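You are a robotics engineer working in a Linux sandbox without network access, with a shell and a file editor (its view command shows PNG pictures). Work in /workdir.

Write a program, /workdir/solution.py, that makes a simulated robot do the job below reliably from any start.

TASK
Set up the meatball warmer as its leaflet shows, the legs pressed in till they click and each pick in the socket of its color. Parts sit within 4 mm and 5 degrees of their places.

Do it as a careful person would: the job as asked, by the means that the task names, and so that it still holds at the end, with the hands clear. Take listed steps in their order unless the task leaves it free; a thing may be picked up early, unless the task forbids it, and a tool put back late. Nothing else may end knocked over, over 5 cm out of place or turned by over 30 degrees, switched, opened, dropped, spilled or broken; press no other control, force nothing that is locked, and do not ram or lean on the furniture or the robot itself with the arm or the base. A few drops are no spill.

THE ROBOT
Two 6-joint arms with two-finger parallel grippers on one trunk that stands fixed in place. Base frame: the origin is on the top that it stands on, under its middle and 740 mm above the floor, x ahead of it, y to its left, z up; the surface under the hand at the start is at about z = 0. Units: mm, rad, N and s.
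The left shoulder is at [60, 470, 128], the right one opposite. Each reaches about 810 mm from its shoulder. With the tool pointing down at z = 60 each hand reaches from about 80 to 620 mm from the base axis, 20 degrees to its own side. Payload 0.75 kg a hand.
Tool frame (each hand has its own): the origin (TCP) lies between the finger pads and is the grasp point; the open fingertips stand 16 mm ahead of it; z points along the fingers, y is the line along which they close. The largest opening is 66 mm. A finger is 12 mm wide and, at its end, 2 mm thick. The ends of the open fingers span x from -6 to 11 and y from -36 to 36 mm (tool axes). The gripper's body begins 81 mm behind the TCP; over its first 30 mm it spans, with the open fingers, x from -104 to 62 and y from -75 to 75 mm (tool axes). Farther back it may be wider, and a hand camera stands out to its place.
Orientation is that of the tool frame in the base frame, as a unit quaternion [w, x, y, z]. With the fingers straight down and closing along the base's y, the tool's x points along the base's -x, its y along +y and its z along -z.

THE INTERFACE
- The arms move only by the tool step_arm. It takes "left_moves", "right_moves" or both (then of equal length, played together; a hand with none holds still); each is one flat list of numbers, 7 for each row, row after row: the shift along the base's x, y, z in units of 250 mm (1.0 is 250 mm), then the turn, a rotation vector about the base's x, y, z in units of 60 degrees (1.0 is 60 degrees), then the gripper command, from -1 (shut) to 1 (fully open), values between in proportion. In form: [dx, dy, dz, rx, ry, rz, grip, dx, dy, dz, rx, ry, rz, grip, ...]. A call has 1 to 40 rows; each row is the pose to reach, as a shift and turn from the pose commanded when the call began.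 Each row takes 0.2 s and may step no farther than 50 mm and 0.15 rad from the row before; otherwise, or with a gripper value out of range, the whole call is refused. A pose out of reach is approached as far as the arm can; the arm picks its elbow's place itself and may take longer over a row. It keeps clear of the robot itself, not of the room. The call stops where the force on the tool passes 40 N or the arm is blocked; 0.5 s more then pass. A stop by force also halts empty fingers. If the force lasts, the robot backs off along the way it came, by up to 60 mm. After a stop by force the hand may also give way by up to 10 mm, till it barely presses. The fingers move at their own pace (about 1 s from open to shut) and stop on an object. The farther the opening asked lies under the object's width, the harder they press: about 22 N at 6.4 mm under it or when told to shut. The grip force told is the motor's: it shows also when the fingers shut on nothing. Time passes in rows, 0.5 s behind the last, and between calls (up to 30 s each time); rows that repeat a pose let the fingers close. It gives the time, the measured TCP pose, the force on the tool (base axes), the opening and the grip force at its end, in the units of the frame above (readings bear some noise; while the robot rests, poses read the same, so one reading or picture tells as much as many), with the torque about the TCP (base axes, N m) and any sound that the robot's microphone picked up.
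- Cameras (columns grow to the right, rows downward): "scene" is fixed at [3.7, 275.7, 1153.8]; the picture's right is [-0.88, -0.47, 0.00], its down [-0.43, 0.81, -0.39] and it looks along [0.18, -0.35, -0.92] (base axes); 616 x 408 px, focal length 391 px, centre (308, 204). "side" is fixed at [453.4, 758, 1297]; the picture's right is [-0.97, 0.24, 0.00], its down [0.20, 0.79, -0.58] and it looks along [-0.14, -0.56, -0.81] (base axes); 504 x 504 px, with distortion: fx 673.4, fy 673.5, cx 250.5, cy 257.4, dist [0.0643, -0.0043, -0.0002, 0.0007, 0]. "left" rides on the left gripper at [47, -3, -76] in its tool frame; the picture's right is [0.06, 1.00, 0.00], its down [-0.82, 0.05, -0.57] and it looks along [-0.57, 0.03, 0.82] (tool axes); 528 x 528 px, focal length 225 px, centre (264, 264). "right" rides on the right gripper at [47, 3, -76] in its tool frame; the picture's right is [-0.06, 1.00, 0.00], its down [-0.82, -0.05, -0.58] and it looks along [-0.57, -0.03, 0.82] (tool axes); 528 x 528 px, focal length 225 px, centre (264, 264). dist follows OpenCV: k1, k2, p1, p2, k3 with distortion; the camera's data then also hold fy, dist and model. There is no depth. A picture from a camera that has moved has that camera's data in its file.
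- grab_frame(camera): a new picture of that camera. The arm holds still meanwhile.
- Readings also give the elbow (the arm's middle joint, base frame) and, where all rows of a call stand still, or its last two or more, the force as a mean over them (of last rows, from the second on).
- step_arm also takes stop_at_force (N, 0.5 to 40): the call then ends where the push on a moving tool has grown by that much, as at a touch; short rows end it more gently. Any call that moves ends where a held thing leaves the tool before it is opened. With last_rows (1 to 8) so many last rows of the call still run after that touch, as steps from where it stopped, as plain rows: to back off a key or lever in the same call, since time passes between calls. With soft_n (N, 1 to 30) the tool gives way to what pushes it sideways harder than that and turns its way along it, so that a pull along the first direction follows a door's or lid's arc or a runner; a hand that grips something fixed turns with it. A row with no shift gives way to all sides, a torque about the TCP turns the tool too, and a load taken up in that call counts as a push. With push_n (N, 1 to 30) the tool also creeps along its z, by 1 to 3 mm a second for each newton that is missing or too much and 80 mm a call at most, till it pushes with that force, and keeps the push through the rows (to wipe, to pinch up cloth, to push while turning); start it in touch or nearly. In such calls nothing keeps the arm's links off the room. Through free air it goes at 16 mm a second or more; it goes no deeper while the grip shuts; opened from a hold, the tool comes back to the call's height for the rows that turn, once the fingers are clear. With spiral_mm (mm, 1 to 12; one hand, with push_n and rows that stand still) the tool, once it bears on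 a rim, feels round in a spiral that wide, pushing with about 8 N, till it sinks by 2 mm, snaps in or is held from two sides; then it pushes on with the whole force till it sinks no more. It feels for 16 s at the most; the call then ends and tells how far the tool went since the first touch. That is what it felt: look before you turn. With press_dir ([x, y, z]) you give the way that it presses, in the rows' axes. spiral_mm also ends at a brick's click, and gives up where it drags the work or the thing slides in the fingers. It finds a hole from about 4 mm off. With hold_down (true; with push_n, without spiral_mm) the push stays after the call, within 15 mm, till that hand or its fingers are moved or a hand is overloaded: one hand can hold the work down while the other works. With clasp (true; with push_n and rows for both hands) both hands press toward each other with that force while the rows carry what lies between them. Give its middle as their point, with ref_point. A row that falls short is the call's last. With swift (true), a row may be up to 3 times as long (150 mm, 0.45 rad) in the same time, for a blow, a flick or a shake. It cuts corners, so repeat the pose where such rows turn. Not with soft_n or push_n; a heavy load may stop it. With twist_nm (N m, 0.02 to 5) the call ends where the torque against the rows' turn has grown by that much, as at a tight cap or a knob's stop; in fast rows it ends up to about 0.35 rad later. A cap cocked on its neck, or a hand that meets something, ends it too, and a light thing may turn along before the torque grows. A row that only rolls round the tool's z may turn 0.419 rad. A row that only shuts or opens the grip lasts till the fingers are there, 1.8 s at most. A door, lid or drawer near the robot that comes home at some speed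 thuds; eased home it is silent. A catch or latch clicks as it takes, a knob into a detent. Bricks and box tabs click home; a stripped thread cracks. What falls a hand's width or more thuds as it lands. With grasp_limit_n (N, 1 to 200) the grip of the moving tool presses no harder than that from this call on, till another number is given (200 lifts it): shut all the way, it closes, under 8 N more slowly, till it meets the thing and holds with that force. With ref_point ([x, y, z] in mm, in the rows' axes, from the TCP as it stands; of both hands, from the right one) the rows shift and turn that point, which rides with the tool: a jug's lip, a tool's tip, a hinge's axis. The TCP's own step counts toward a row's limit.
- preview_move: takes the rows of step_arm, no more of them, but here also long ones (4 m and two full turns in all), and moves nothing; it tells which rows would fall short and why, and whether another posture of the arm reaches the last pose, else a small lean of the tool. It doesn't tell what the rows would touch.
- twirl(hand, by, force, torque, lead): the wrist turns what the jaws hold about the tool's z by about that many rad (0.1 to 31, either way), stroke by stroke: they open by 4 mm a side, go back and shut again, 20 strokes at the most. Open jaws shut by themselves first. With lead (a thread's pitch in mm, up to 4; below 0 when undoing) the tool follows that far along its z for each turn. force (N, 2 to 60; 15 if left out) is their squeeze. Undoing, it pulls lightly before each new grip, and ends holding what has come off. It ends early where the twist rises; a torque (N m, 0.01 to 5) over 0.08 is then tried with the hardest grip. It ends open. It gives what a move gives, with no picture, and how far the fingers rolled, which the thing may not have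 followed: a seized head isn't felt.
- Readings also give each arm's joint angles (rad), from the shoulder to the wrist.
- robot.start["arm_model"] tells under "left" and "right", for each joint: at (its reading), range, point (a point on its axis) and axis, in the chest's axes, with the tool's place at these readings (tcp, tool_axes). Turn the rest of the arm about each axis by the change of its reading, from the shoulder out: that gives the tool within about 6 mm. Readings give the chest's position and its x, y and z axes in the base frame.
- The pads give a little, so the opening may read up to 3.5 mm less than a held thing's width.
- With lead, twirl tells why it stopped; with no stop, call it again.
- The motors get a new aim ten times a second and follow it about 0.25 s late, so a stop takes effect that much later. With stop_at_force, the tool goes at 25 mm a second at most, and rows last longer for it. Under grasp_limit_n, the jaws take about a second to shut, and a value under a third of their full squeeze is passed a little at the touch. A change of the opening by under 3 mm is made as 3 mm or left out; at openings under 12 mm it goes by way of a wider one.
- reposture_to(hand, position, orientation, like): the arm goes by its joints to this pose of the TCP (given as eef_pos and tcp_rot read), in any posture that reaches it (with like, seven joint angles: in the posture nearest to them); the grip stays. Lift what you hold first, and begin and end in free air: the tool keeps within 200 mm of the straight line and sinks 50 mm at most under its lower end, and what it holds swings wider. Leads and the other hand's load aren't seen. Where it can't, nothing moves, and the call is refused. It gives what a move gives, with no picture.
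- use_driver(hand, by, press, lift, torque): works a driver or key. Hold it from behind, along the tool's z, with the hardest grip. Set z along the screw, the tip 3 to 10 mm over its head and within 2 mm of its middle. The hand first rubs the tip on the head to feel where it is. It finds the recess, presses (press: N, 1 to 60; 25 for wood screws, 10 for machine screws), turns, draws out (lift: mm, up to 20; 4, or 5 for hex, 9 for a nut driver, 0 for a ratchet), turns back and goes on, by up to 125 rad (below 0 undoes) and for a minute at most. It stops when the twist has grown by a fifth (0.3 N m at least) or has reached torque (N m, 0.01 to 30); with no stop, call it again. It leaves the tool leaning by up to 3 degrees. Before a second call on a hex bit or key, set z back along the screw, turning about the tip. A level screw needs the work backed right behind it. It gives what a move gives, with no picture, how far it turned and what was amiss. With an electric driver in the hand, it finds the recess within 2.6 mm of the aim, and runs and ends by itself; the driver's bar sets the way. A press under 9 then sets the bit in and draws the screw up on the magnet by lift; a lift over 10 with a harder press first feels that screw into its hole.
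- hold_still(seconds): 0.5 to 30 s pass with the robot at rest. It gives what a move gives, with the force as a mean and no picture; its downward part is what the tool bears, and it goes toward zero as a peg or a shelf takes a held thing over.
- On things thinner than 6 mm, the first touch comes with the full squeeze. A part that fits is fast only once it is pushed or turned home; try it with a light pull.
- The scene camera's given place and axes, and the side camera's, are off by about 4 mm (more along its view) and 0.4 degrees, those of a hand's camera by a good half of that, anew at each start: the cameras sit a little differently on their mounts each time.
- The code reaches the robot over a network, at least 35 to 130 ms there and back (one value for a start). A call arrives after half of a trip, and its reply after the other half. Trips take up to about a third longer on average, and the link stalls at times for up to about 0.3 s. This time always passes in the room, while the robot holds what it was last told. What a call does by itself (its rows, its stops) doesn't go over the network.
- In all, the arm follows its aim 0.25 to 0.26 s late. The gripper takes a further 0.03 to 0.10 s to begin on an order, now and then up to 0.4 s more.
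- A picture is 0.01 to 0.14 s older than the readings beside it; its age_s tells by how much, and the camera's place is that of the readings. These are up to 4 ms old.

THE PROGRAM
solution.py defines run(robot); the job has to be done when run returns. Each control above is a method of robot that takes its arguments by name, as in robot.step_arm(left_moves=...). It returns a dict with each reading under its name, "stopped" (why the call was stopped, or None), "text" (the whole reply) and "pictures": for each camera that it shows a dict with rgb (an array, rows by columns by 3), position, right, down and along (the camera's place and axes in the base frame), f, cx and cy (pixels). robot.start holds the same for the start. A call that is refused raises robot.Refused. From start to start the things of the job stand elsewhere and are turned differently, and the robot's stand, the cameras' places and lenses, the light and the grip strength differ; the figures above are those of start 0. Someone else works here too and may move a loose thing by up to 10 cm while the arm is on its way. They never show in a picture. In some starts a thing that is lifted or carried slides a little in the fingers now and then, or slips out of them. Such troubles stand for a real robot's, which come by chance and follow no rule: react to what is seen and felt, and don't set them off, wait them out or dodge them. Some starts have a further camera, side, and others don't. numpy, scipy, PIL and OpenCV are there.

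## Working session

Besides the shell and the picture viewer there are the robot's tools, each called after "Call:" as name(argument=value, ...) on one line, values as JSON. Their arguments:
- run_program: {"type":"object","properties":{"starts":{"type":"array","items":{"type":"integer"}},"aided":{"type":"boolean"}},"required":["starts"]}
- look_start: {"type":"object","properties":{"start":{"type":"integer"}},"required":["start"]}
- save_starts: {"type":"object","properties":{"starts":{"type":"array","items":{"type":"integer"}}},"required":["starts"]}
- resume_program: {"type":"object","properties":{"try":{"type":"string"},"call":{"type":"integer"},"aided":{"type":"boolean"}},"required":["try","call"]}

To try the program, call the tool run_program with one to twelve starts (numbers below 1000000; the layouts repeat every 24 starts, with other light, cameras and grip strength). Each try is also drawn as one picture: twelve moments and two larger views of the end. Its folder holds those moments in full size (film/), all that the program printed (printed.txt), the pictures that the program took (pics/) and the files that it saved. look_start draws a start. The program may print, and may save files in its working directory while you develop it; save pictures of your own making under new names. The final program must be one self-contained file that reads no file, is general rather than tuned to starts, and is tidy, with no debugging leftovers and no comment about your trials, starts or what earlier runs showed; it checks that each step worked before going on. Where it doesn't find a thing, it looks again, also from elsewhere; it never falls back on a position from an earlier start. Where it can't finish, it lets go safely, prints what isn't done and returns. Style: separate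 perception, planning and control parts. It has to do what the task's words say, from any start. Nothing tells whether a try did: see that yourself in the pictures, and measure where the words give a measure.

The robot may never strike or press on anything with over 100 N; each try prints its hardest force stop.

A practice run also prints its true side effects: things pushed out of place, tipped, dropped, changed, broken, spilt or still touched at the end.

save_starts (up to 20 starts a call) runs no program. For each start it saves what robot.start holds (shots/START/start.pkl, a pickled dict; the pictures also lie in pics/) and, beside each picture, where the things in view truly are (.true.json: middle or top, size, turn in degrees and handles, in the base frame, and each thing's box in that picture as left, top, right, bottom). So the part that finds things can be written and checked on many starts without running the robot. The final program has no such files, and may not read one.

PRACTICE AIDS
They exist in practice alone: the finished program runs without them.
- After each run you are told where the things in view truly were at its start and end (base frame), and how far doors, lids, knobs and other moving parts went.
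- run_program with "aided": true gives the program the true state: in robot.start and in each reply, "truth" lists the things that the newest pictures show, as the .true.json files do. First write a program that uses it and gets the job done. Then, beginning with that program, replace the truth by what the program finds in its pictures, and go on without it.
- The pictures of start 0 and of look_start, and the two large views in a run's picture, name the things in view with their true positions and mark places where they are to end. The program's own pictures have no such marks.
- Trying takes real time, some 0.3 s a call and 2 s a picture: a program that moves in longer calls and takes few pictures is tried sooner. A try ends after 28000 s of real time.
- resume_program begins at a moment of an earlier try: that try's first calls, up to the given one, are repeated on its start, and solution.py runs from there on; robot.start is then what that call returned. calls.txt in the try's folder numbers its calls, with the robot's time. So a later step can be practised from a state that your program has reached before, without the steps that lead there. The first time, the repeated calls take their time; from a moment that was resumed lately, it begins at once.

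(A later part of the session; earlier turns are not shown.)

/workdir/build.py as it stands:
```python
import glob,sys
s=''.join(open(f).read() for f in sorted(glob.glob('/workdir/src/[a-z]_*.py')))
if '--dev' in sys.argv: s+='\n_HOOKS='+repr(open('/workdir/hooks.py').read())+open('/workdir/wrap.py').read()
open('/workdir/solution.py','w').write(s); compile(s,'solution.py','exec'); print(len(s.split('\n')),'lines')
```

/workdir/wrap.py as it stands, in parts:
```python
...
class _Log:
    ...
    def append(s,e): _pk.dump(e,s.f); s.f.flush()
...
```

Call:
run_program(starts=[144,145,146,148,152,155,156,161])

```text
start 144: the program ran to its end; ended at 1483 s after 1002 calls; force stops 0; side effects: none; picture: runs/017_start144/film.png
truly, at the start (base frame, mm): candle cup middle [122.0, -248.0, 7.0], turned -115.0 degrees; tea light middle [393.0, -476.0, 21.0], turned -21.0 degrees; candle cup middle [309.0, -440.0, 17.0], turned 90.0 degrees; tea light middle [458.0, -472.0, 21.0], turned -166.0 degrees; pot ring middle [239.0, 340.0, 15.0], turned -67.0 degrees; small pot middle [434.0, 280.0, 45.0], turned -90.0 degrees; pot lid middle [314.0, 180.0, 31.0], turned 90.0 degrees; green pick middle [274.0, -322.0, 16.0], turned -101.0 degrees; white pick middle [314.0, -322.0, 16.0], turned -101.0 degrees; red pick middle [354.0, -322.0, 16.0], turned -101.0 degrees; orange pick middle [394.0, -322.0, 16.0], turned -101.0 degrees; blue pick middle [434.0, -322.0, 16.0], turned -101.0 degrees; yellow pick middle [474.0, -322.0, 16.0], turned -101.0 degrees; leg middle [219.0, -255.0, 46.0], turned 90.0 degrees; leg middle [219.0, -310.0, 46.0], turned 90.0 degrees; leg middle [219.0, -365.0, 46.0], turned 90.0 degrees
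truly, at the end (base frame, mm): candle cup middle [342.0, -23.0, 28.0], turned -159.0 degrees; tea light middle [342.0, -77.0, 36.0], turned 62.0 degrees; candle cup middle [343.0, -76.0, 28.0], turned 74.0 degrees; tea light middle [341.0, -23.0, 36.0], turned -106.0 degrees; pot ring middle [343.0, -50.0, 90.0], turned -90.0 degrees; small pot middle [335.0, -50.0, 122.0], turned -180.0 degrees; pot lid middle [336.0, -51.0, 170.0], turned 148.0 degrees; green pick middle [390.0, 63.0, 83.0], turned 90.0 degrees; white pick middle [388.0, -168.0, 83.0], turned -90.0 degrees; red pick middle [280.0, 66.0, 84.0], turned 91.0 degrees; orange pick middle [335.0, -165.0, 84.0], turned -91.0 degrees; blue pick middle [277.0, -166.0, 84.0], turned -90.0 degrees; yellow pick middle [334.0, 68.0, 83.0], turned 90.0 degrees; leg middle [301.0, -107.0, 58.0], turned 103.0 degrees; leg middle [301.0, 7.0, 58.0], turned 134.0 degrees; leg middle [400.0, -50.0, 58.0], turned 102.0 degrees
Trying again, as the candle cup has been moved.
The warmer is set up.

start 145: the program ran to its end; ended at 1479 s after 1005 calls; force stops 0; side effects: none; picture: runs/017_start145/film.png
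truly, at the start (base frame, mm): candle cup middle [215.0, -489.0, 14.0], turned 105.0 degrees; tea light middle [384.0, -440.0, 21.0], turned 90.0 degrees; candle cup middle [309.0, -440.0, 17.0], turned 90.0 degrees; tea light middle [456.0, -440.0, 21.0], turned 90.0 degrees; pot ring middle [233.0, 343.0, 15.0], turned -82.0 degrees; small pot middle [402.0, 338.0, 45.0], turned -82.0 degrees; pot lid middle [297.0, 222.0, 31.0], turned 98.0 degrees; green pick middle [274.0, -322.0, 16.0], turned -103.0 degrees; white pick middle [314.0, -322.0, 16.0], turned -103.0 degrees; red pick middle [354.0, -322.0, 16.0], turned -103.0 degrees; orange pick middle [394.0, -322.0, 16.0], turned -103.0 degrees; blue pick middle [434.0, -322.0, 16.0], turned -103.0 degrees; yellow pick middle [474.0, -322.0, 16.0], turned -103.0 degrees; leg middle [219.0, -255.0, 46.0], turned 90.0 degrees; leg middle [219.0, -310.0, 46.0], turned 90.0 degrees; leg middle [219.0, -365.0, 46.0], turned 90.0 degrees
truly, at the end (base frame, mm): candle cup middle [342.0, -24.0, 28.0], turned -106.0 degrees; tea light middle [343.0, -75.0, 36.0], turned 158.0 degrees; candle cup middle [343.0, -76.0, 28.0], turned 137.0 degrees; tea light middle [342.0, -25.0, 36.0], turned 153.0 degrees; pot ring middle [331.0, -57.0, 90.0], turned 150.0 degrees; small pot middle [336.0, -50.0, 122.0], turned -180.0 degrees; pot lid middle [336.0, -49.0, 170.0], turned 132.0 degrees; green pick middle [390.0, 68.0, 83.0], turned 90.0 degrees; white pick middle [387.0, -163.0, 83.0], turned -88.0 degrees; red pick middle [276.0, 65.0, 83.0], turned 89.0 degrees; orange pick middle [334.0, -168.0, 83.0], turned -91.0 degrees; blue pick middle [279.0, -167.0, 83.0], turned -90.0 degrees; yellow pick middle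 [336.0, 66.0, 84.0], turned 89.0 degrees; leg middle [301.0, 7.0, 58.0], turned 137.0 degrees; leg middle [301.0, -107.0, 58.0], turned 105.0 degrees; leg middle [400.0, -50.0, 58.0], turned 102.0 degrees
Trying again, as the left arm was stopped (stopped in row 6 (left hand): the held thing left the tool; the commanded pose is now the measured one).
Trying again, as the fingers missed the yellow pick.
The warmer is set up.

start 146: the program ran to its end; ended at 1542 s after 1026 calls; force stops 0; side effects: none; picture: runs/017_start146/film.png
truly, at the start (base frame, mm): candle cup middle [236.0, -487.0, 15.0], turned 35.0 degrees; tea light middle [384.0, -440.0, 21.0], turned 90.0 degrees; candle cup middle [309.0, -440.0, 17.0], turned 90.0 degrees; tea light middle [487.0, -464.0, 21.0], turned 150.0 degrees; pot ring middle [254.0, 391.0, 13.0], turned -46.0 degrees; small pot middle [434.0, 280.0, 45.0], turned -90.0 degrees; pot lid middle [314.0, 180.0, 31.0], turned 90.0 degrees; green pick middle [274.0, -323.0, 16.0], turned -102.0 degrees; white pick middle [314.0, -323.0, 16.0], turned -102.0 degrees; red pick middle [354.0, -323.0, 16.0], turned -102.0 degrees; orange pick middle [394.0, -323.0, 16.0], turned -102.0 degrees; blue pick middle [434.0, -323.0, 16.0], turned -102.0 degrees; yellow pick middle [474.0, -323.0, 16.0], turned -102.0 degrees; leg middle [219.0, -255.0, 46.0], turned 90.0 degrees; leg middle [219.0, -310.0, 46.0], turned 90.0 degrees; leg middle [219.0, -365.0, 46.0], turned 90.0 degrees
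truly, at the end (base frame, mm): candle cup middle [343.0, -78.0, 28.0], turned 144.0 degrees; tea light middle [342.0, -78.0, 36.0], turned 147.0 degrees; candle cup middle [341.0, -23.0, 28.0], turned -164.0 degrees; tea light middle [341.0, -24.0, 36.0], turned -116.0 degrees; pot ring middle [330.0, -44.0, 90.0], turned 30.0 degrees; small pot middle [335.0, -51.0, 122.0], turned -179.0 degrees; pot lid middle [335.0, -52.0, 170.0], turned 154.0 degrees; green pick middle [390.0, 68.0, 83.0], turned 90.0 degrees; white pick middle [389.0, -168.0, 83.0], turned -92.0 degrees; red pick middle [280.0, 67.0, 83.0], turned 91.0 degrees; orange pick middle [333.0, -166.0, 84.0], turned -92.0 degrees; blue pick middle [279.0, -167.0, 84.0], turned -92.0 degrees; yellow pick middle [336.0, 63.0, 83.0], turned 90.0 degrees; leg middle [301.0, -107.0, 58.0], turned 93.0 degrees; leg middle [301.0, 7.0, 58.0], turned 149.0 degrees; leg middle [400.0, -50.0, 58.0], turned 102.0 degrees
Trying again, as the left arm was stopped (stopped in row 7 (left hand): the held thing left the tool; the commanded pose is now the measured one).
Trying again, as the left arm was stopped (stopped in row 12 (left hand): the held thing left the tool; the commanded pose is now the measured one).
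The warmer is set up.

start 148: the program ran to its end; ended at 1512 s after 1012 calls; force stops 0; side effects: none; picture: runs/017_start148/film.png
truly, at the start (base frame, mm): candle cup middle [191.0, -435.0, 15.0], turned 168.0 degrees; tea light middle [367.0, -389.0, 21.0], turned 11.0 degrees; candle cup middle [305.0, -389.0, 17.0], turned 89.0 degrees; tea light middle [452.0, -391.0, 21.0], turned 89.0 degrees; pot ring middle [241.0, 437.0, 13.0], turned 38.0 degrees; small pot middle [434.0, 330.0, 45.0], turned -90.0 degrees; pot lid middle [314.0, 230.0, 31.0], turned 90.0 degrees; green pick middle [271.0, -271.0, 16.0], turned -104.0 degrees; white pick middle [311.0, -272.0, 16.0], turned -104.0 degrees; red pick middle [351.0, -272.0, 16.0], turned -104.0 degrees; orange pick middle [391.0, -273.0, 16.0], turned -104.0 degrees; blue pick middle [431.0, -274.0, 16.0], turned -104.0 degrees; yellow pick middle [471.0, -274.0, 16.0], turned -104.0 degrees; leg middle [217.0, -203.0, 46.0], turned 89.0 degrees; leg middle [217.0, -258.0, 46.0], turned 89.0 degrees; leg middle [216.0, -313.0, 46.0], turned 89.0 degrees
truly, at the end (base frame, mm): candle cup middle [343.0, 26.0, 28.0], turned 44.0 degrees; tea light middle [343.0, 26.0, 36.0], turned 53.0 degrees; candle cup middle [343.0, -26.0, 28.0], turned 130.0 degrees; tea light middle [343.0, -26.0, 36.0], turned 151.0 degrees; pot ring middle [342.0, 1.0, 90.0], turned -90.0 degrees; small pot middle [335.0, 2.0, 122.0], turned 180.0 degrees; pot lid middle [334.0, 1.0, 170.0], turned 151.0 degrees; green pick middle [390.0, 117.0, 83.0], turned 90.0 degrees; white pick middle [389.0, -112.0, 83.0], turned -90.0 degrees; red pick middle [277.0, 115.0, 84.0], turned 89.0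 degrees; orange pick middle [335.0, -115.0, 84.0], turned -91.0 degrees; blue pick middle [280.0, -114.0, 84.0], turned -90.0 degrees; yellow pick middle [333.0, 115.0, 84.0], turned 90.0 degrees; leg middle [301.0, 57.0, 58.0], turned 87.0 degrees; leg middle [400.0, 0.0, 58.0], turned 33.0 degrees; leg middle [301.0, -57.0, 58.0], turned 17.0 degrees
Trying again, as the fingers missed the yellow pick.
The warmer is set up.

start 152: the program ran to its end; ended at 1482 s after 1021 calls; force stops 0; side effects: none; picture: runs/017_start152/film.png
truly, at the start (base frame, mm): candle cup middle [144.0, -249.0, 7.0], turned 62.0 degrees; tea light middle [374.0, -423.0, 21.0], turned 163.0 degrees; candle cup middle [303.0, -405.0, 17.0], turned 91.0 degrees; tea light middle [479.0, -422.0, 21.0], turned -116.0 degrees; pot ring middle [250.0, 434.0, 15.0], turned -20.0 degrees; small pot middle [419.0, 351.0, 45.0], turned -93.0 degrees; pot lid middle [295.0, 257.0, 31.0], turned 87.0 degrees; green pick middle [265.0, -288.0, 16.0], turned -99.0 degrees; white pick middle [305.0, -287.0, 16.0], turned -99.0 degrees; red pick middle [345.0, -286.0, 16.0], turned -99.0 degrees; orange pick middle [385.0, -285.0, 16.0], turned -99.0 degrees; blue pick middle [425.0, -284.0, 16.0], turned -99.0 degrees; yellow pick middle [465.0, -283.0, 16.0], turned -99.0 degrees; leg middle [209.0, -222.0, 46.0], turned 91.0 degrees; leg middle [210.0, -277.0, 46.0], turned 91.0 degrees; leg middle [212.0, -332.0, 46.0], turned 91.0 degrees
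truly, at the end (base frame, mm): candle cup middle [342.0, 27.0, 28.0], turned 15.0 degrees; tea light middle [343.0, -26.0, 36.0], turned -136.0 degrees; candle cup middle [342.0, -26.0, 28.0], turned 148.0 degrees; tea light middle [341.0, 27.0, 36.0], turned -59.0 degrees; pot ring middle [330.0, 7.0, 90.0], turned 30.0 degrees; small pot middle [334.0, 1.0, 122.0], turned -180.0 degrees; pot lid middle [333.0, 2.0, 170.0], turned 143.0 degrees; green pick middle [388.0, 118.0, 83.0], turned 89.0 degrees; white pick middle [388.0, -117.0, 83.0], turned -91.0 degrees; red pick middle [279.0, 113.0, 83.0], turned 90.0 degrees; orange pick middle [332.0, -117.0, 83.0], turned -91.0 degrees; blue pick middle [280.0, -116.0, 84.0], turned -90.0 degrees; yellow pick middle [336.0, 113.0, 83.0], turned 90.0 degrees; leg middle [301.0, -57.0, 58.0], turned 90.0 degrees; leg middle [400.0, 0.0, 58.0], turned 20.0 degrees; leg middle [301.0, 57.0, 58.0], turned 46.0 degrees
The warmer is set up.

start 155: the program ran to its end; ended at 1520 s after 1014 calls; force stops 0; side effects: none; picture: runs/017_start155/film.png
truly, at the start (base frame, mm): candle cup middle [121.0, -242.0, 7.0], turned -57.0 degrees; tea light middle [387.0, -482.0, 21.0], turned 89.0 degrees; candle cup middle [297.0, -458.0, 17.0], turned -72.0 degrees; tea light middle [441.0, -447.0, 21.0], turned 90.0 degrees; pot ring middle [248.0, 354.0, 15.0], turned -116.0 degrees; small pot middle [449.0, 362.0, 45.0], turned -111.0 degrees; pot lid middle [314.0, 180.0, 31.0], turned 90.0 degrees; green pick middle [259.0, -330.0, 16.0], turned -100.0 degrees; white pick middle [299.0, -330.0, 16.0], turned -100.0 degrees; red pick middle [339.0, -330.0, 16.0], turned -100.0 degrees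; orange pick middle [379.0, -330.0, 16.0], turned -100.0 degrees; blue pick middle [419.0, -330.0, 16.0], turned -100.0 degrees; yellow pick middle [459.0, -329.0, 16.0], turned -100.0 degrees; leg middle [204.0, -263.0, 46.0], turned 90.0 degrees; leg middle [204.0, -318.0, 46.0], turned 90.0 degrees; leg middle [204.0, -373.0, 46.0], turned 90.0 degrees
truly, at the end (base frame, mm): candle cup middle [342.0, -22.0, 28.0], turned -161.0 degrees; tea light middle [342.0, -75.0, 36.0], turned 150.0 degrees; candle cup middle [342.0, -76.0, 28.0], turned -15.0 degrees; tea light middle [342.0, -21.0, 36.0], turned 169.0 degrees; pot ring middle [342.0, -51.0, 90.0], turned -90.0 degrees; small pot middle [333.0, -51.0, 122.0], turned 178.0 degrees; pot lid middle [334.0, -52.0, 170.0], turned 137.0 degrees; green pick middle [390.0, 68.0, 83.0], turned 89.0 degrees; white pick middle [391.0, -164.0, 83.0], turned -90.0 degrees; red pick middle [280.0, 64.0, 84.0], turned 91.0 degrees; orange pick middle [335.0, -167.0, 83.0], turned -90.0 degrees; blue pick middle [277.0, -167.0, 83.0], turned -89.0 degrees; yellow pick middle [336.0, 66.0, 83.0], turned 90.0 degrees; leg middle [400.0, -50.0, 58.0], turned 78.0 degrees; leg middle [301.0, 7.0, 58.0], turned 136.0 degrees; leg middle [301.0, -107.0, 58.0], turned 7.0 degrees
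Trying again, as the fingers missed the candle cup.
The warmer is set up.

start 156: the program ran to its end; ended at 1525 s after 1017 calls; force stops 0; side effects: none; picture: runs/017_start156/film.png
truly, at the start (base frame, mm): candle cup middle [157.0, -243.0, 12.0], turned -107.0 degrees; tea light middle [377.0, -437.0, 21.0], turned 90.0 degrees; candle cup middle [302.0, -480.0, 16.0], turned -168.0 degrees; tea light middle [468.0, -474.0, 21.0], turned -109.0 degrees; pot ring middle [264.0, 362.0, 15.0], turned -176.0 degrees; small pot middle [429.0, 290.0, 45.0], turned -93.0 degrees; pot lid middle [304.0, 196.0, 31.0], turned 87.0 degrees; green pick middle [268.0, -319.0, 16.0], turned -104.0 degrees; white pick middle [308.0, -319.0, 16.0], turned -104.0 degrees; red pick middle [348.0, -320.0, 16.0], turned -104.0 degrees; orange pick middle [388.0, -320.0, 16.0], turned -104.0 degrees; blue pick middle [428.0, -320.0, 16.0], turned -104.0 degrees; yellow pick middle [468.0, -321.0, 16.0], turned -104.0 degrees; leg middle [213.0, -251.0, 46.0], turned 90.0 degrees; leg middle [213.0, -306.0, 46.0], turned 90.0 degrees; leg middle [212.0, -361.0, 46.0], turned 90.0 degrees
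truly, at the end (base frame, mm): candle cup middle [343.0, -77.0, 28.0], turned 176.0 degrees; tea light middle [343.0, -76.0, 36.0], turned 150.0 degrees; candle cup middle [341.0, -22.0, 28.0], turned -15.0 degrees; tea light middle [341.0, -21.0, 36.0], turned -13.0 degrees; pot ring middle [341.0, -49.0, 90.0], turned -90.0 degrees; small pot middle [333.0, -51.0, 122.0], turned 0.0 degrees; pot lid middle [334.0, -51.0, 170.0], turned 156.0 degrees; green pick middle [389.0, 68.0, 83.0], turned 90.0 degrees; white pick middle [391.0, -163.0, 83.0], turned -90.0 degrees; red pick middle [279.0, 63.0, 84.0], turned 90.0 degrees; orange pick middle [336.0, -167.0, 83.0], turned -90.0 degrees; blue pick middle [277.0, -167.0, 83.0], turned -91.0 degrees; yellow pick middle [336.0, 67.0, 83.0], turned 90.0 degrees; leg middle [301.0, 7.0, 58.0], turned 108.0 degrees; leg middle [301.0, -107.0, 58.0], turned 94.0 degrees; leg middle [400.0, -50.0, 58.0], turned 102.0 degrees
Trying again, as the fingers missed the candle cup.
Trying again, as the left arm was stopped (stopped in row 8 (left hand): the held thing left the tool; the commanded pose is now the measured one).
The warmer is set up.

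start 161: the program ran to its end; ended at 1480 s after 1003 calls; force stops 0; side effects: none; picture: runs/017_start161/film.png
truly, at the start (base frame, mm): candle cup middle [134.0, -247.0, 7.0], turned -88.0 degrees; tea light middle [392.0, -425.0, 21.0], turned 150.0 degrees; candle cup middle [306.0, -412.0, 17.0], turned 2.0 degrees; tea light middle [456.0, -390.0, 21.0], turned 90.0 degrees; pot ring middle [260.0, 401.0, 15.0], turned -149.0 degrees; small pot middle [434.0, 330.0, 45.0], turned -90.0 degrees; pot lid middle [314.0, 230.0, 31.0], turned 90.0 degrees; green pick middle [274.0, -272.0, 16.0], turned -101.0 degrees; white pick middle [314.0, -272.0, 16.0], turned -101.0 degrees; red pick middle [354.0, -272.0, 16.0], turned -101.0 degrees; orange pick middle [394.0, -272.0, 16.0], turned -101.0 degrees; blue pick middle [434.0, -272.0, 16.0], turned -101.0 degrees; yellow pick middle [474.0, -272.0, 16.0], turned -101.0 degrees; leg middle [219.0, -205.0, 46.0], turned 90.0 degrees; leg middle [219.0, -260.0, 46.0], turned 90.0 degrees; leg middle [219.0, -315.0, 46.0], turned 90.0 degrees
truly, at the end (base frame, mm): candle cup middle [343.0, 27.0, 28.0], turned -127.0 degrees; tea light middle [342.0, 27.0, 36.0], turned -163.0 degrees; candle cup middle [341.0, -26.0, 28.0], turned 49.0 degrees; tea light middle [341.0, -26.0, 36.0], turned 131.0 degrees; pot ring middle [330.0, -7.0, 90.0], turned 149.0 degrees; small pot middle [334.0, 1.0, 122.0], turned 179.0 degrees; pot lid middle [335.0, 0.0, 170.0], turned 155.0 degrees; green pick middle [391.0, 117.0, 83.0], turned 90.0 degrees; white pick middle [391.0, -113.0, 83.0], turned -92.0 degrees; red pick middle [281.0, 113.0, 83.0], turned 90.0 degrees; orange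 pick middle [335.0, -115.0, 84.0], turned -91.0 degrees; blue pick middle [281.0, -117.0, 83.0], turned -91.0 degrees; yellow pick middle [336.0, 117.0, 83.0], turned 90.0 degrees; leg middle [301.0, -57.0, 58.0], turned 93.0 degrees; leg middle [301.0, 57.0, 58.0], turned 49.0 degrees; leg middle [400.0, 0.0, 58.0], turned 0.0 degrees
Trying again, as the left arm was stopped (stopped in row 7 (left hand): the held thing left the tool; the commanded pose is now the measured one).
The warmer is set up.
```

```bash
cd /workdir; head -5 runs/017_start145/calls.txt | cut -c1-200; for s in 145 146 156 161; do echo == $s; grep -n "left the tool" runs/017_start$s/calls.txt | cut -c1-220; done; ls runs/017_start145; ls runs/017_start145/pics | wc -l; ls runs/017_start145/pics | head -5
```

```text
1 0.1 s grab_frame
2 0.8 s preview_move
3 2.6 s step_arm
4 2.7 s preview_move
5 6.2 s step_arm
== 145
== 146
== 156
== 161
calls.txt
film
film.png
pics
printed.txt
solution.py
376
000_left.json
000_left.png
000_right.json
000_right.png
000_scene.json
```

View /workdir/runs/017_start146/film.png

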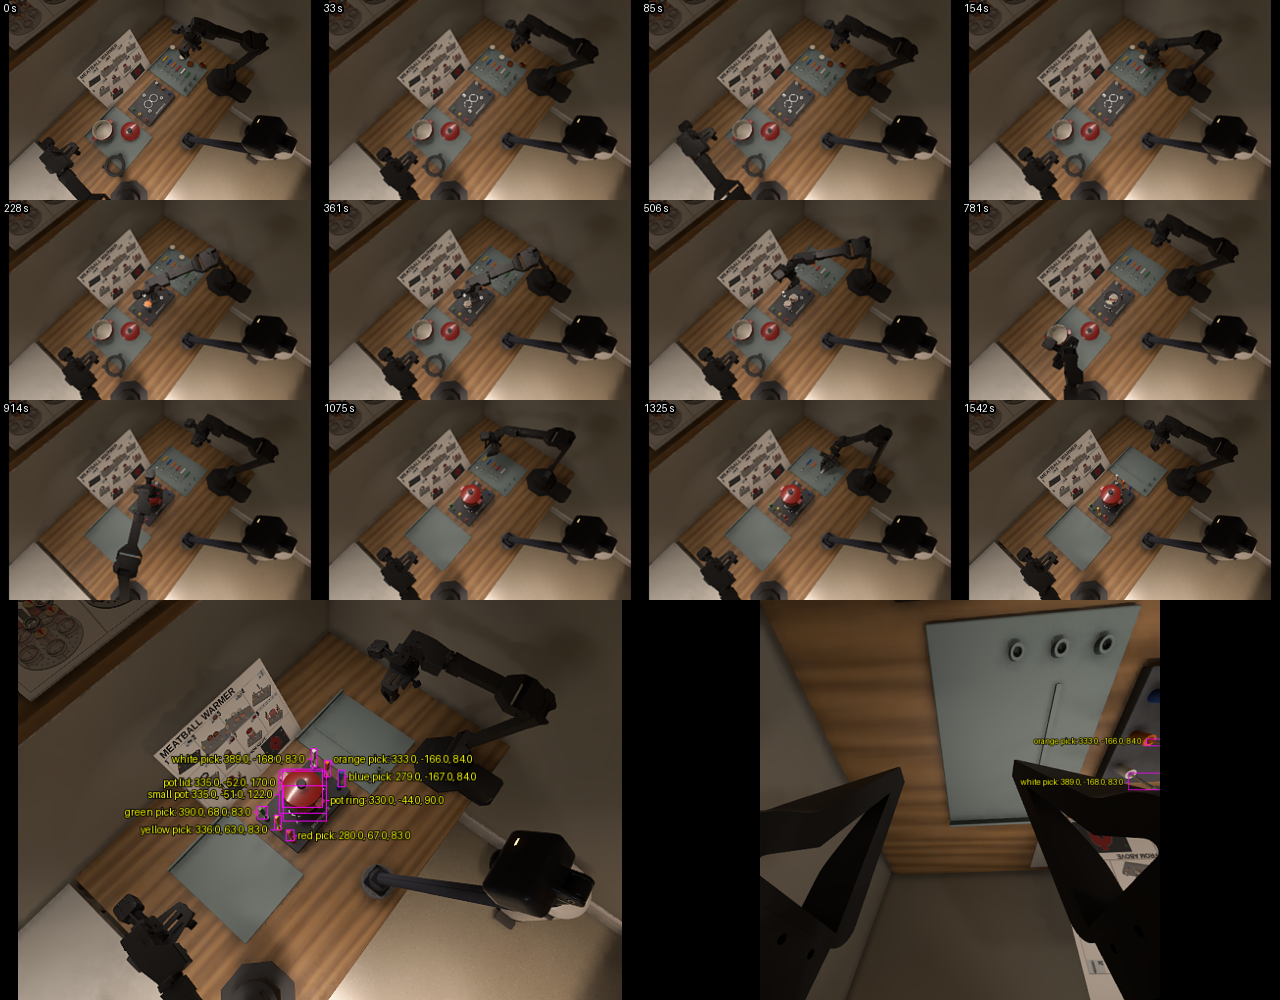

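```bash
cd /workdir && cat > tmp/strip.py <<'E'
import sys,glob,cv2,numpy as np
run,side,a,b=sys.argv[1],sys.argv[2],int(sys.argv[3]),int(sys.argv[4]); S=int(sys.argv[5]) if len(sys.argv)>5 else 160
fs=[f for f in sorted(glob.glob(f'/workdir/runs/{run}/pics/*{side}.png'),key=lambda f:int(f.split('/')[-1].split('_')[0]))][a:b]
ims=[]
for f in fs:
    im=cv2.resize(cv2.imread(f),(S,S),interpolation=cv2.INTER_AREA); im=np.clip(im*1.5,0,255).astype(np.uint8)
    cv2.putText(im,f.split('/')[-1][:-4].split('_')[0],(2,12),0,.45,(0,255,255),1); ims.append(im)
n=1280//S
while len(ims)%n: ims.append(ims[0]*0)
cv2.imwrite('/workdir/tmp/strip.png',np.vstack([np.hstack(ims[i:i+n]) for i in range(0,len(ims),n)])); print(len(fs))
E
python3 tmp/strip.py 017_start146 left 15 55; for s in 144 145 146 148 152 155 156 161; do echo $s $(ls runs/017_start$s/pics/*left.png | wc -l) $(ls runs/017_start$s/pics/*right.png | wc -l); done
```

```text
40
144 61 122
145 68 117
146 73 115
148 62 117
152 64 117
155 61 134
156 71 118
161 66 116
```

View /workdir/tmp/strip.png

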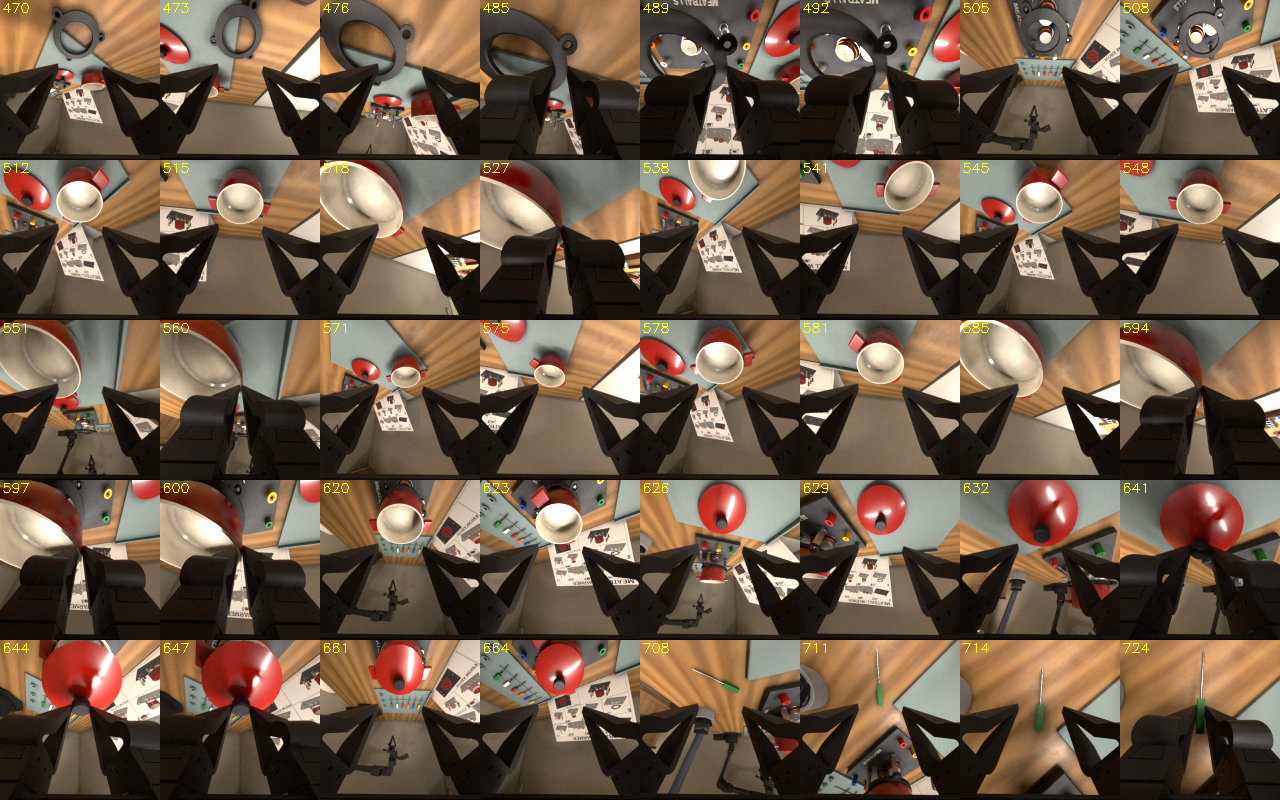

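```bash
cd /workdir && python3 - <<'E'
import subprocess,cv2,numpy as np
out=[]
for s in (145,156,161):
    subprocess.run(f'python3 tmp/strip.py 017_start{s} left 15 45 128',shell=True,capture_output=True); out.append(cv2.imread('tmp/strip.png'))
cv2.imwrite('tmp/strip.png',np.vstack(out))
E
```

```text
(no output)
```

View /workdir/tmp/strip.png

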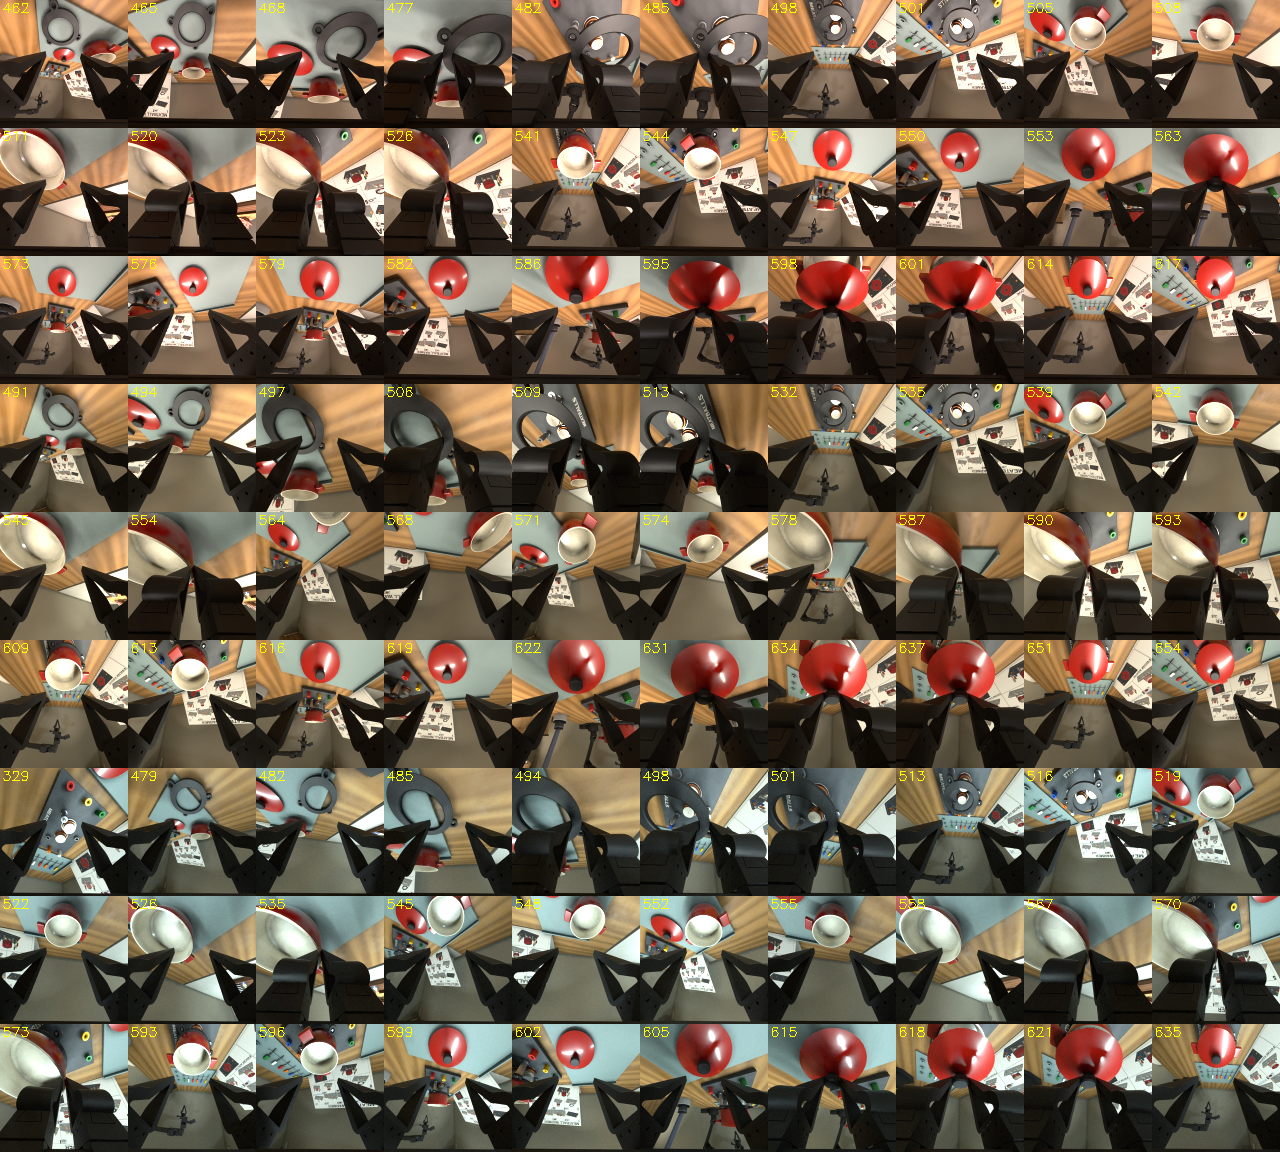

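```bash
cd /workdir && python3 - <<'E'
import subprocess,cv2,numpy as np
out=[]
for s,side,a,b in ((155,'right',15,35),(156,'right',15,35),(148,'right',78,98),(145,'right',78,98)):
    subprocess.run(f'python3 tmp/strip.py 017_start{s} {side} {a} {b} 128',shell=True,capture_output=True); out.append(cv2.imread('tmp/strip.png'))
cv2.imwrite('tmp/strip.png',np.vstack(out))
E
```

```text
(no output)
```

View /workdir/tmp/strip.png

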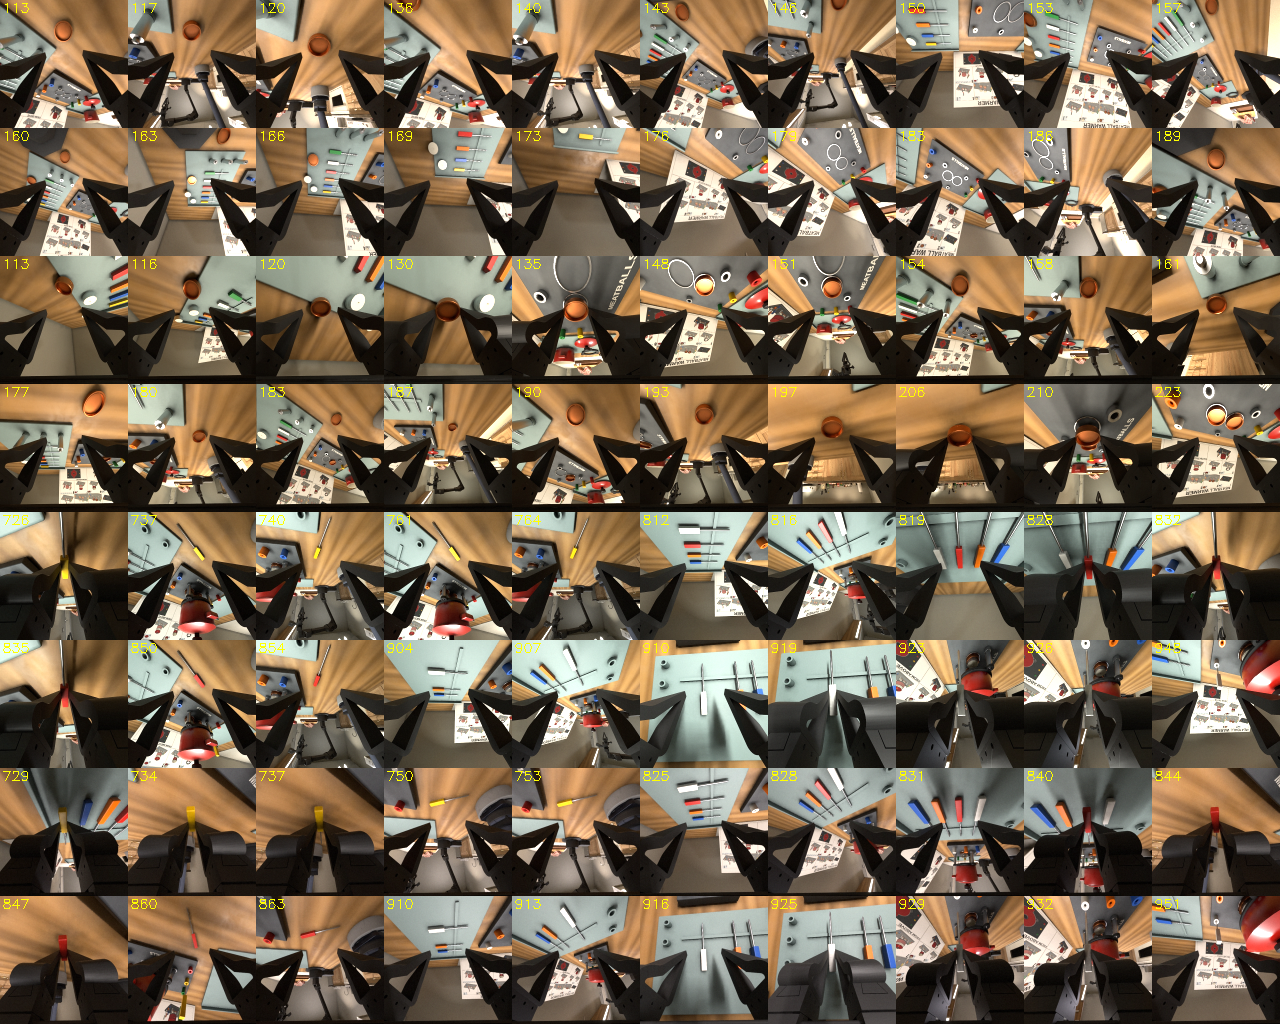

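```bash
cd /workdir && python3 - <<'E'
import subprocess,cv2,numpy as np
out=[]
for s,side,a,b in ((148,'left',44,52),(145,'left',48,56)):
    subprocess.run(f'python3 tmp/strip.py 017_start{s} {side} {a} {b} 320',shell=True,capture_output=True); out.append(cv2.imread('tmp/strip.png'))
cv2.imwrite('tmp/strip.png',np.vstack(out))
E
```

```text
(no output)
```

View /workdir/tmp/strip.png

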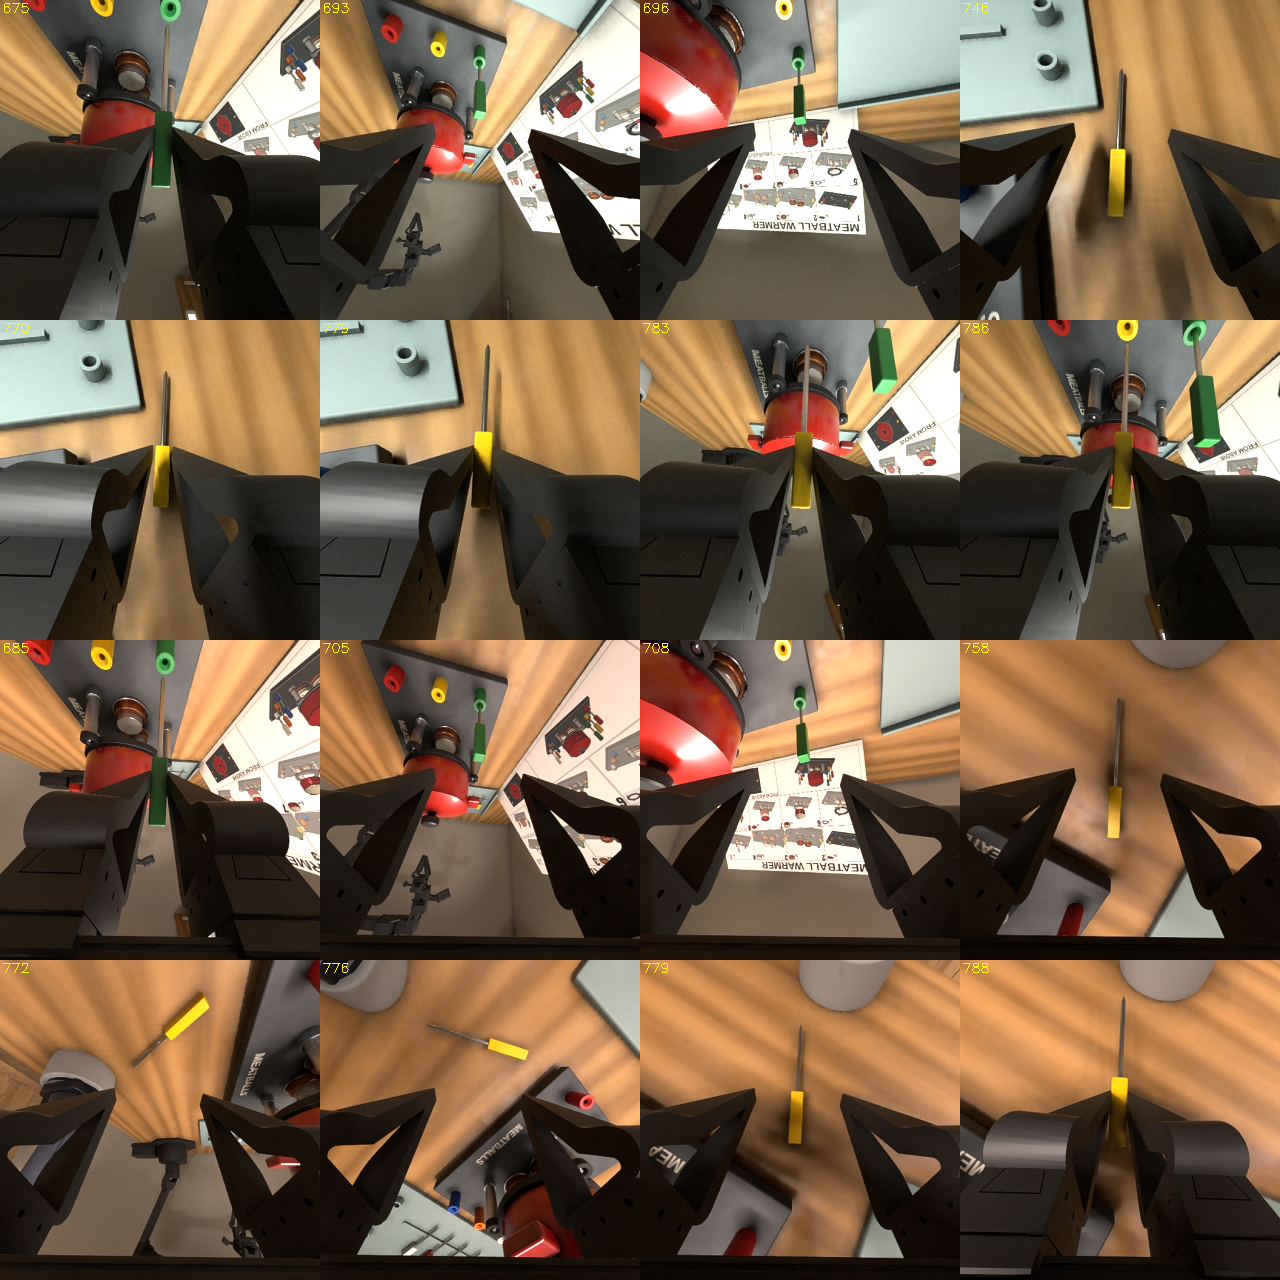

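```bash
cd /workdir && python3 build.py --dev; cat hooks.py | head -70
```

```text
2046 lines
def _bf(job,f): 
    t=_tw(inverse(job.scene.board)@f); return t
def _tilt(f): return f[:2,2]/DEG
_hook(Arm,'home_in',lambda r,n,s,t,way,p,tol: trace('    home_in',n,apply(s.tool,p)-apply(t,p),_tw(inverse(t)@s.tool)[3:]))
_hook(Job,'calibrate',lambda r,n,s: trace('calibrated',s.arm.side,s.calibration.values[:2],s.calibration.values[s.calibration.SLICES[s.arm.side]][:6]/DEG))
_hook(Job,'travel',lambda r,n,s,e,*x,**k: r and trace('    travel option',r))
_hook(Job,'prepare',lambda r,n,s: trace('found',' '.join('%s%s'%(str(p).split()[-1],None if p.frame is None else p.centre.round()) for p in s.scene.parts)))
_hook(Scene,'register',lambda r,n,s,v,*a: trace('      register',v.tool[:3,3]-(inverse(v.correction)@v.tool)[:3,3],_tw(v.correction)[3:]))
def _meas(r,n,s,p,V,f,*a):
    if _NOW.get('quiet'): return
    d=_tw(inverse(f)@r[0]); trace('      measure',p,len(V),'merit',float(r[1]),'moved',apply(r[0],p.kind.shape.centre)-apply(f,p.kind.shape.centre),d[3:])
_hook(Scene,'measure',_meas)
def _quietly(name,after):
    f=getattr(Scene,name)
    def g(s,*a):
        q=_NOW.get('quiet'); _NOW['quiet']=1; r=f(s,*a); _NOW['quiet']=q
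        if not q: after(r,s,*a)
        return r
    setattr(Scene,name,g)
def _searched(r,s,p,V,*a):
    if _NOW['clock']>0 and any(q.placed for q in s.parts) or p.guesses or r is None:
        trace('  SEARCH',p,len(V),None if r is None else (apply(r,p.kind.shape.centre),r[:3,2])); _dump(s,p,V,p.guesses,'search',a,(r,0))
_quietly('search',_searched); _quietly('search_round',_searched)
_quietly('identify',lambda r,s,p,V,f:(_meas(r,0,s,p,V,f),_dump(s,p,V,f,None,None,r),trace('      colour',float(s.colour_share(p,V,r[0]))) if not _NOW.get('fake') else 0))
_quietly('still_there',lambda r,s,p,V: r or trace('  NOT THERE',p))
_hook(Job,'locate',lambda r,n,s,p: trace('LOCATED',p,s.arm.side,apply(inverse(s.scene.board),p.frame[:3,3]),'tilt',_tilt(p.frame),'yaw',float(heading((inverse(s.scene.board)@p.frame)[:,0])/DEG)))
_hook(Planner,'plan',lambda r,n,s,p,seat,w,G=None: trace('  plan',r[0],float(r[1][0].cost),'grasp',(G or GRASPS[p.kind]+RESCUE_GRASPS.get(p.kind,[])).index(r[1][0].grasp),'to',r[2].frame[:3,3],r[2].frame[:3,2],'q',s.calibration.joints(r[0],r[1][0].start@r[1][0].grasp.tool)))
_hook(Job,'grab',lambda r,n,s,p,*a: trace('  GRABBED',p,'width',float(s.arm.width),'in hand',_tw(r.frame@r.grasp.tool)))
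_hook(Job,'measure_load',lambda r,n,s,**k: trace('    load',_tw(inverse(PADS)@s.load.frame@s.load.grasp.tool@PADS),'width',float(s.arm.width),'q',s.arm.joints))
_hook(Job,'lower',lambda r,n,s,t,seat: trace('    lower',r,n,apply(s.arm.tool,s.load.frame[:3,3])-apply(t,s.load.frame[:3,3]),'F',np.array(s.arm.reading[s.arm.side+'_force'])))
_hook(Job,'press',lambda r,n,s,*a: trace('    PRESS',r,n))
_hook(Job,'put',lambda r,n,s,seat: trace('  PUT'))
_hook(Job,'advance',lambda *a: 0)
_hook(Job,'recover',lambda r,n,s,seat: trace('  RECOVERED',n))
_hook(Job,'review',lambda r,n,s: trace('REVIEWED',n))
_hook(Job,'assemble',lambda r,n,s,p,seat: trace('DONE',p,float(seat.error(p.kind,p.frame))))

_DUMP=[]
_m=Scene.measure
def _measure(s,p,V,f,d,pivot=None):
    r=_m(s,p,V,f,d,pivot)
    if not _NOW.get('quiet'): _dump(s,p,V,f,d,pivot,r)
    return r
def _dump(s,p,V,f,d,pivot,r):
    _DUMP.append(dict(n=_NOW['n'],part=str(p),index=s.parts.index(p),prior=f,doubt=d,pivot=pivot,frame=r[0],merit=r[1],board=s.board,frames=[q.frame for q in s.parts],trays=s.trays,views=[dict(n=v.n,camera=v.camera,tool=v.tool,opening=v.opening,grey=v.grey,side=v.side,correction=v.correction) for v in V]))
Scene.measure=_measure
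_v=Calibration.view
def _view(s,side,picture,opening):
    v=_v(s,side,picture,opening); v.n=_NOW['n']; v.opening=opening; return v
Calibration.view=_view

_STATES=[]
def _state(job,why,**more):
    c=job.calibration; L=job.load
    _STATES.append(dict(n=_NOW['n'],why=why,cal={k:v for k,v in c.__dict__.items() if k!='sightings'},trays=job.scene.trays,frames=[q.frame for q in job.scene.parts],placed=[q.placed for q in job.scene.parts],
        side=job.arm.side,readings={k:{a:b for a,b in v.reading.items() if a not in('pictures','truth')} for k,v in job.arms.items()},aims={k:v.aim for k,v in job.arms.items()},
        load=L and dict(index=job.scene.parts.index(L.part),grasp=L.grasp.__dict__,frame=L.frame,origin=L.origin),seats={job.scene.parts.index(p):s.__dict__ for p,s in job.seats.items()},**more))
_ji=Job.__init__
def _jinit(s,r): _ji(s,r); _NOW['job']=s
Job.__init__=_jinit
def _on_trouble(owner,name,more):
    f=getattr(owner,name)
    def g(*a,**k):
        try: return f(*a,**k)
        except Trouble as e:
            if len(_STATES)<60: _state(_NOW['job'],name+': '+str(e),**more(*a,**k))
            raise
    setattr(owner,name,g)
_on_trouble(Job,'travel',lambda s,e,rest=1,beyond=None:dict(ends=list(e),beyond=beyond))
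_on_trouble(Planner,'plan',lambda s,p,*a:dict(index=s.scene.parts.index(p)))
```

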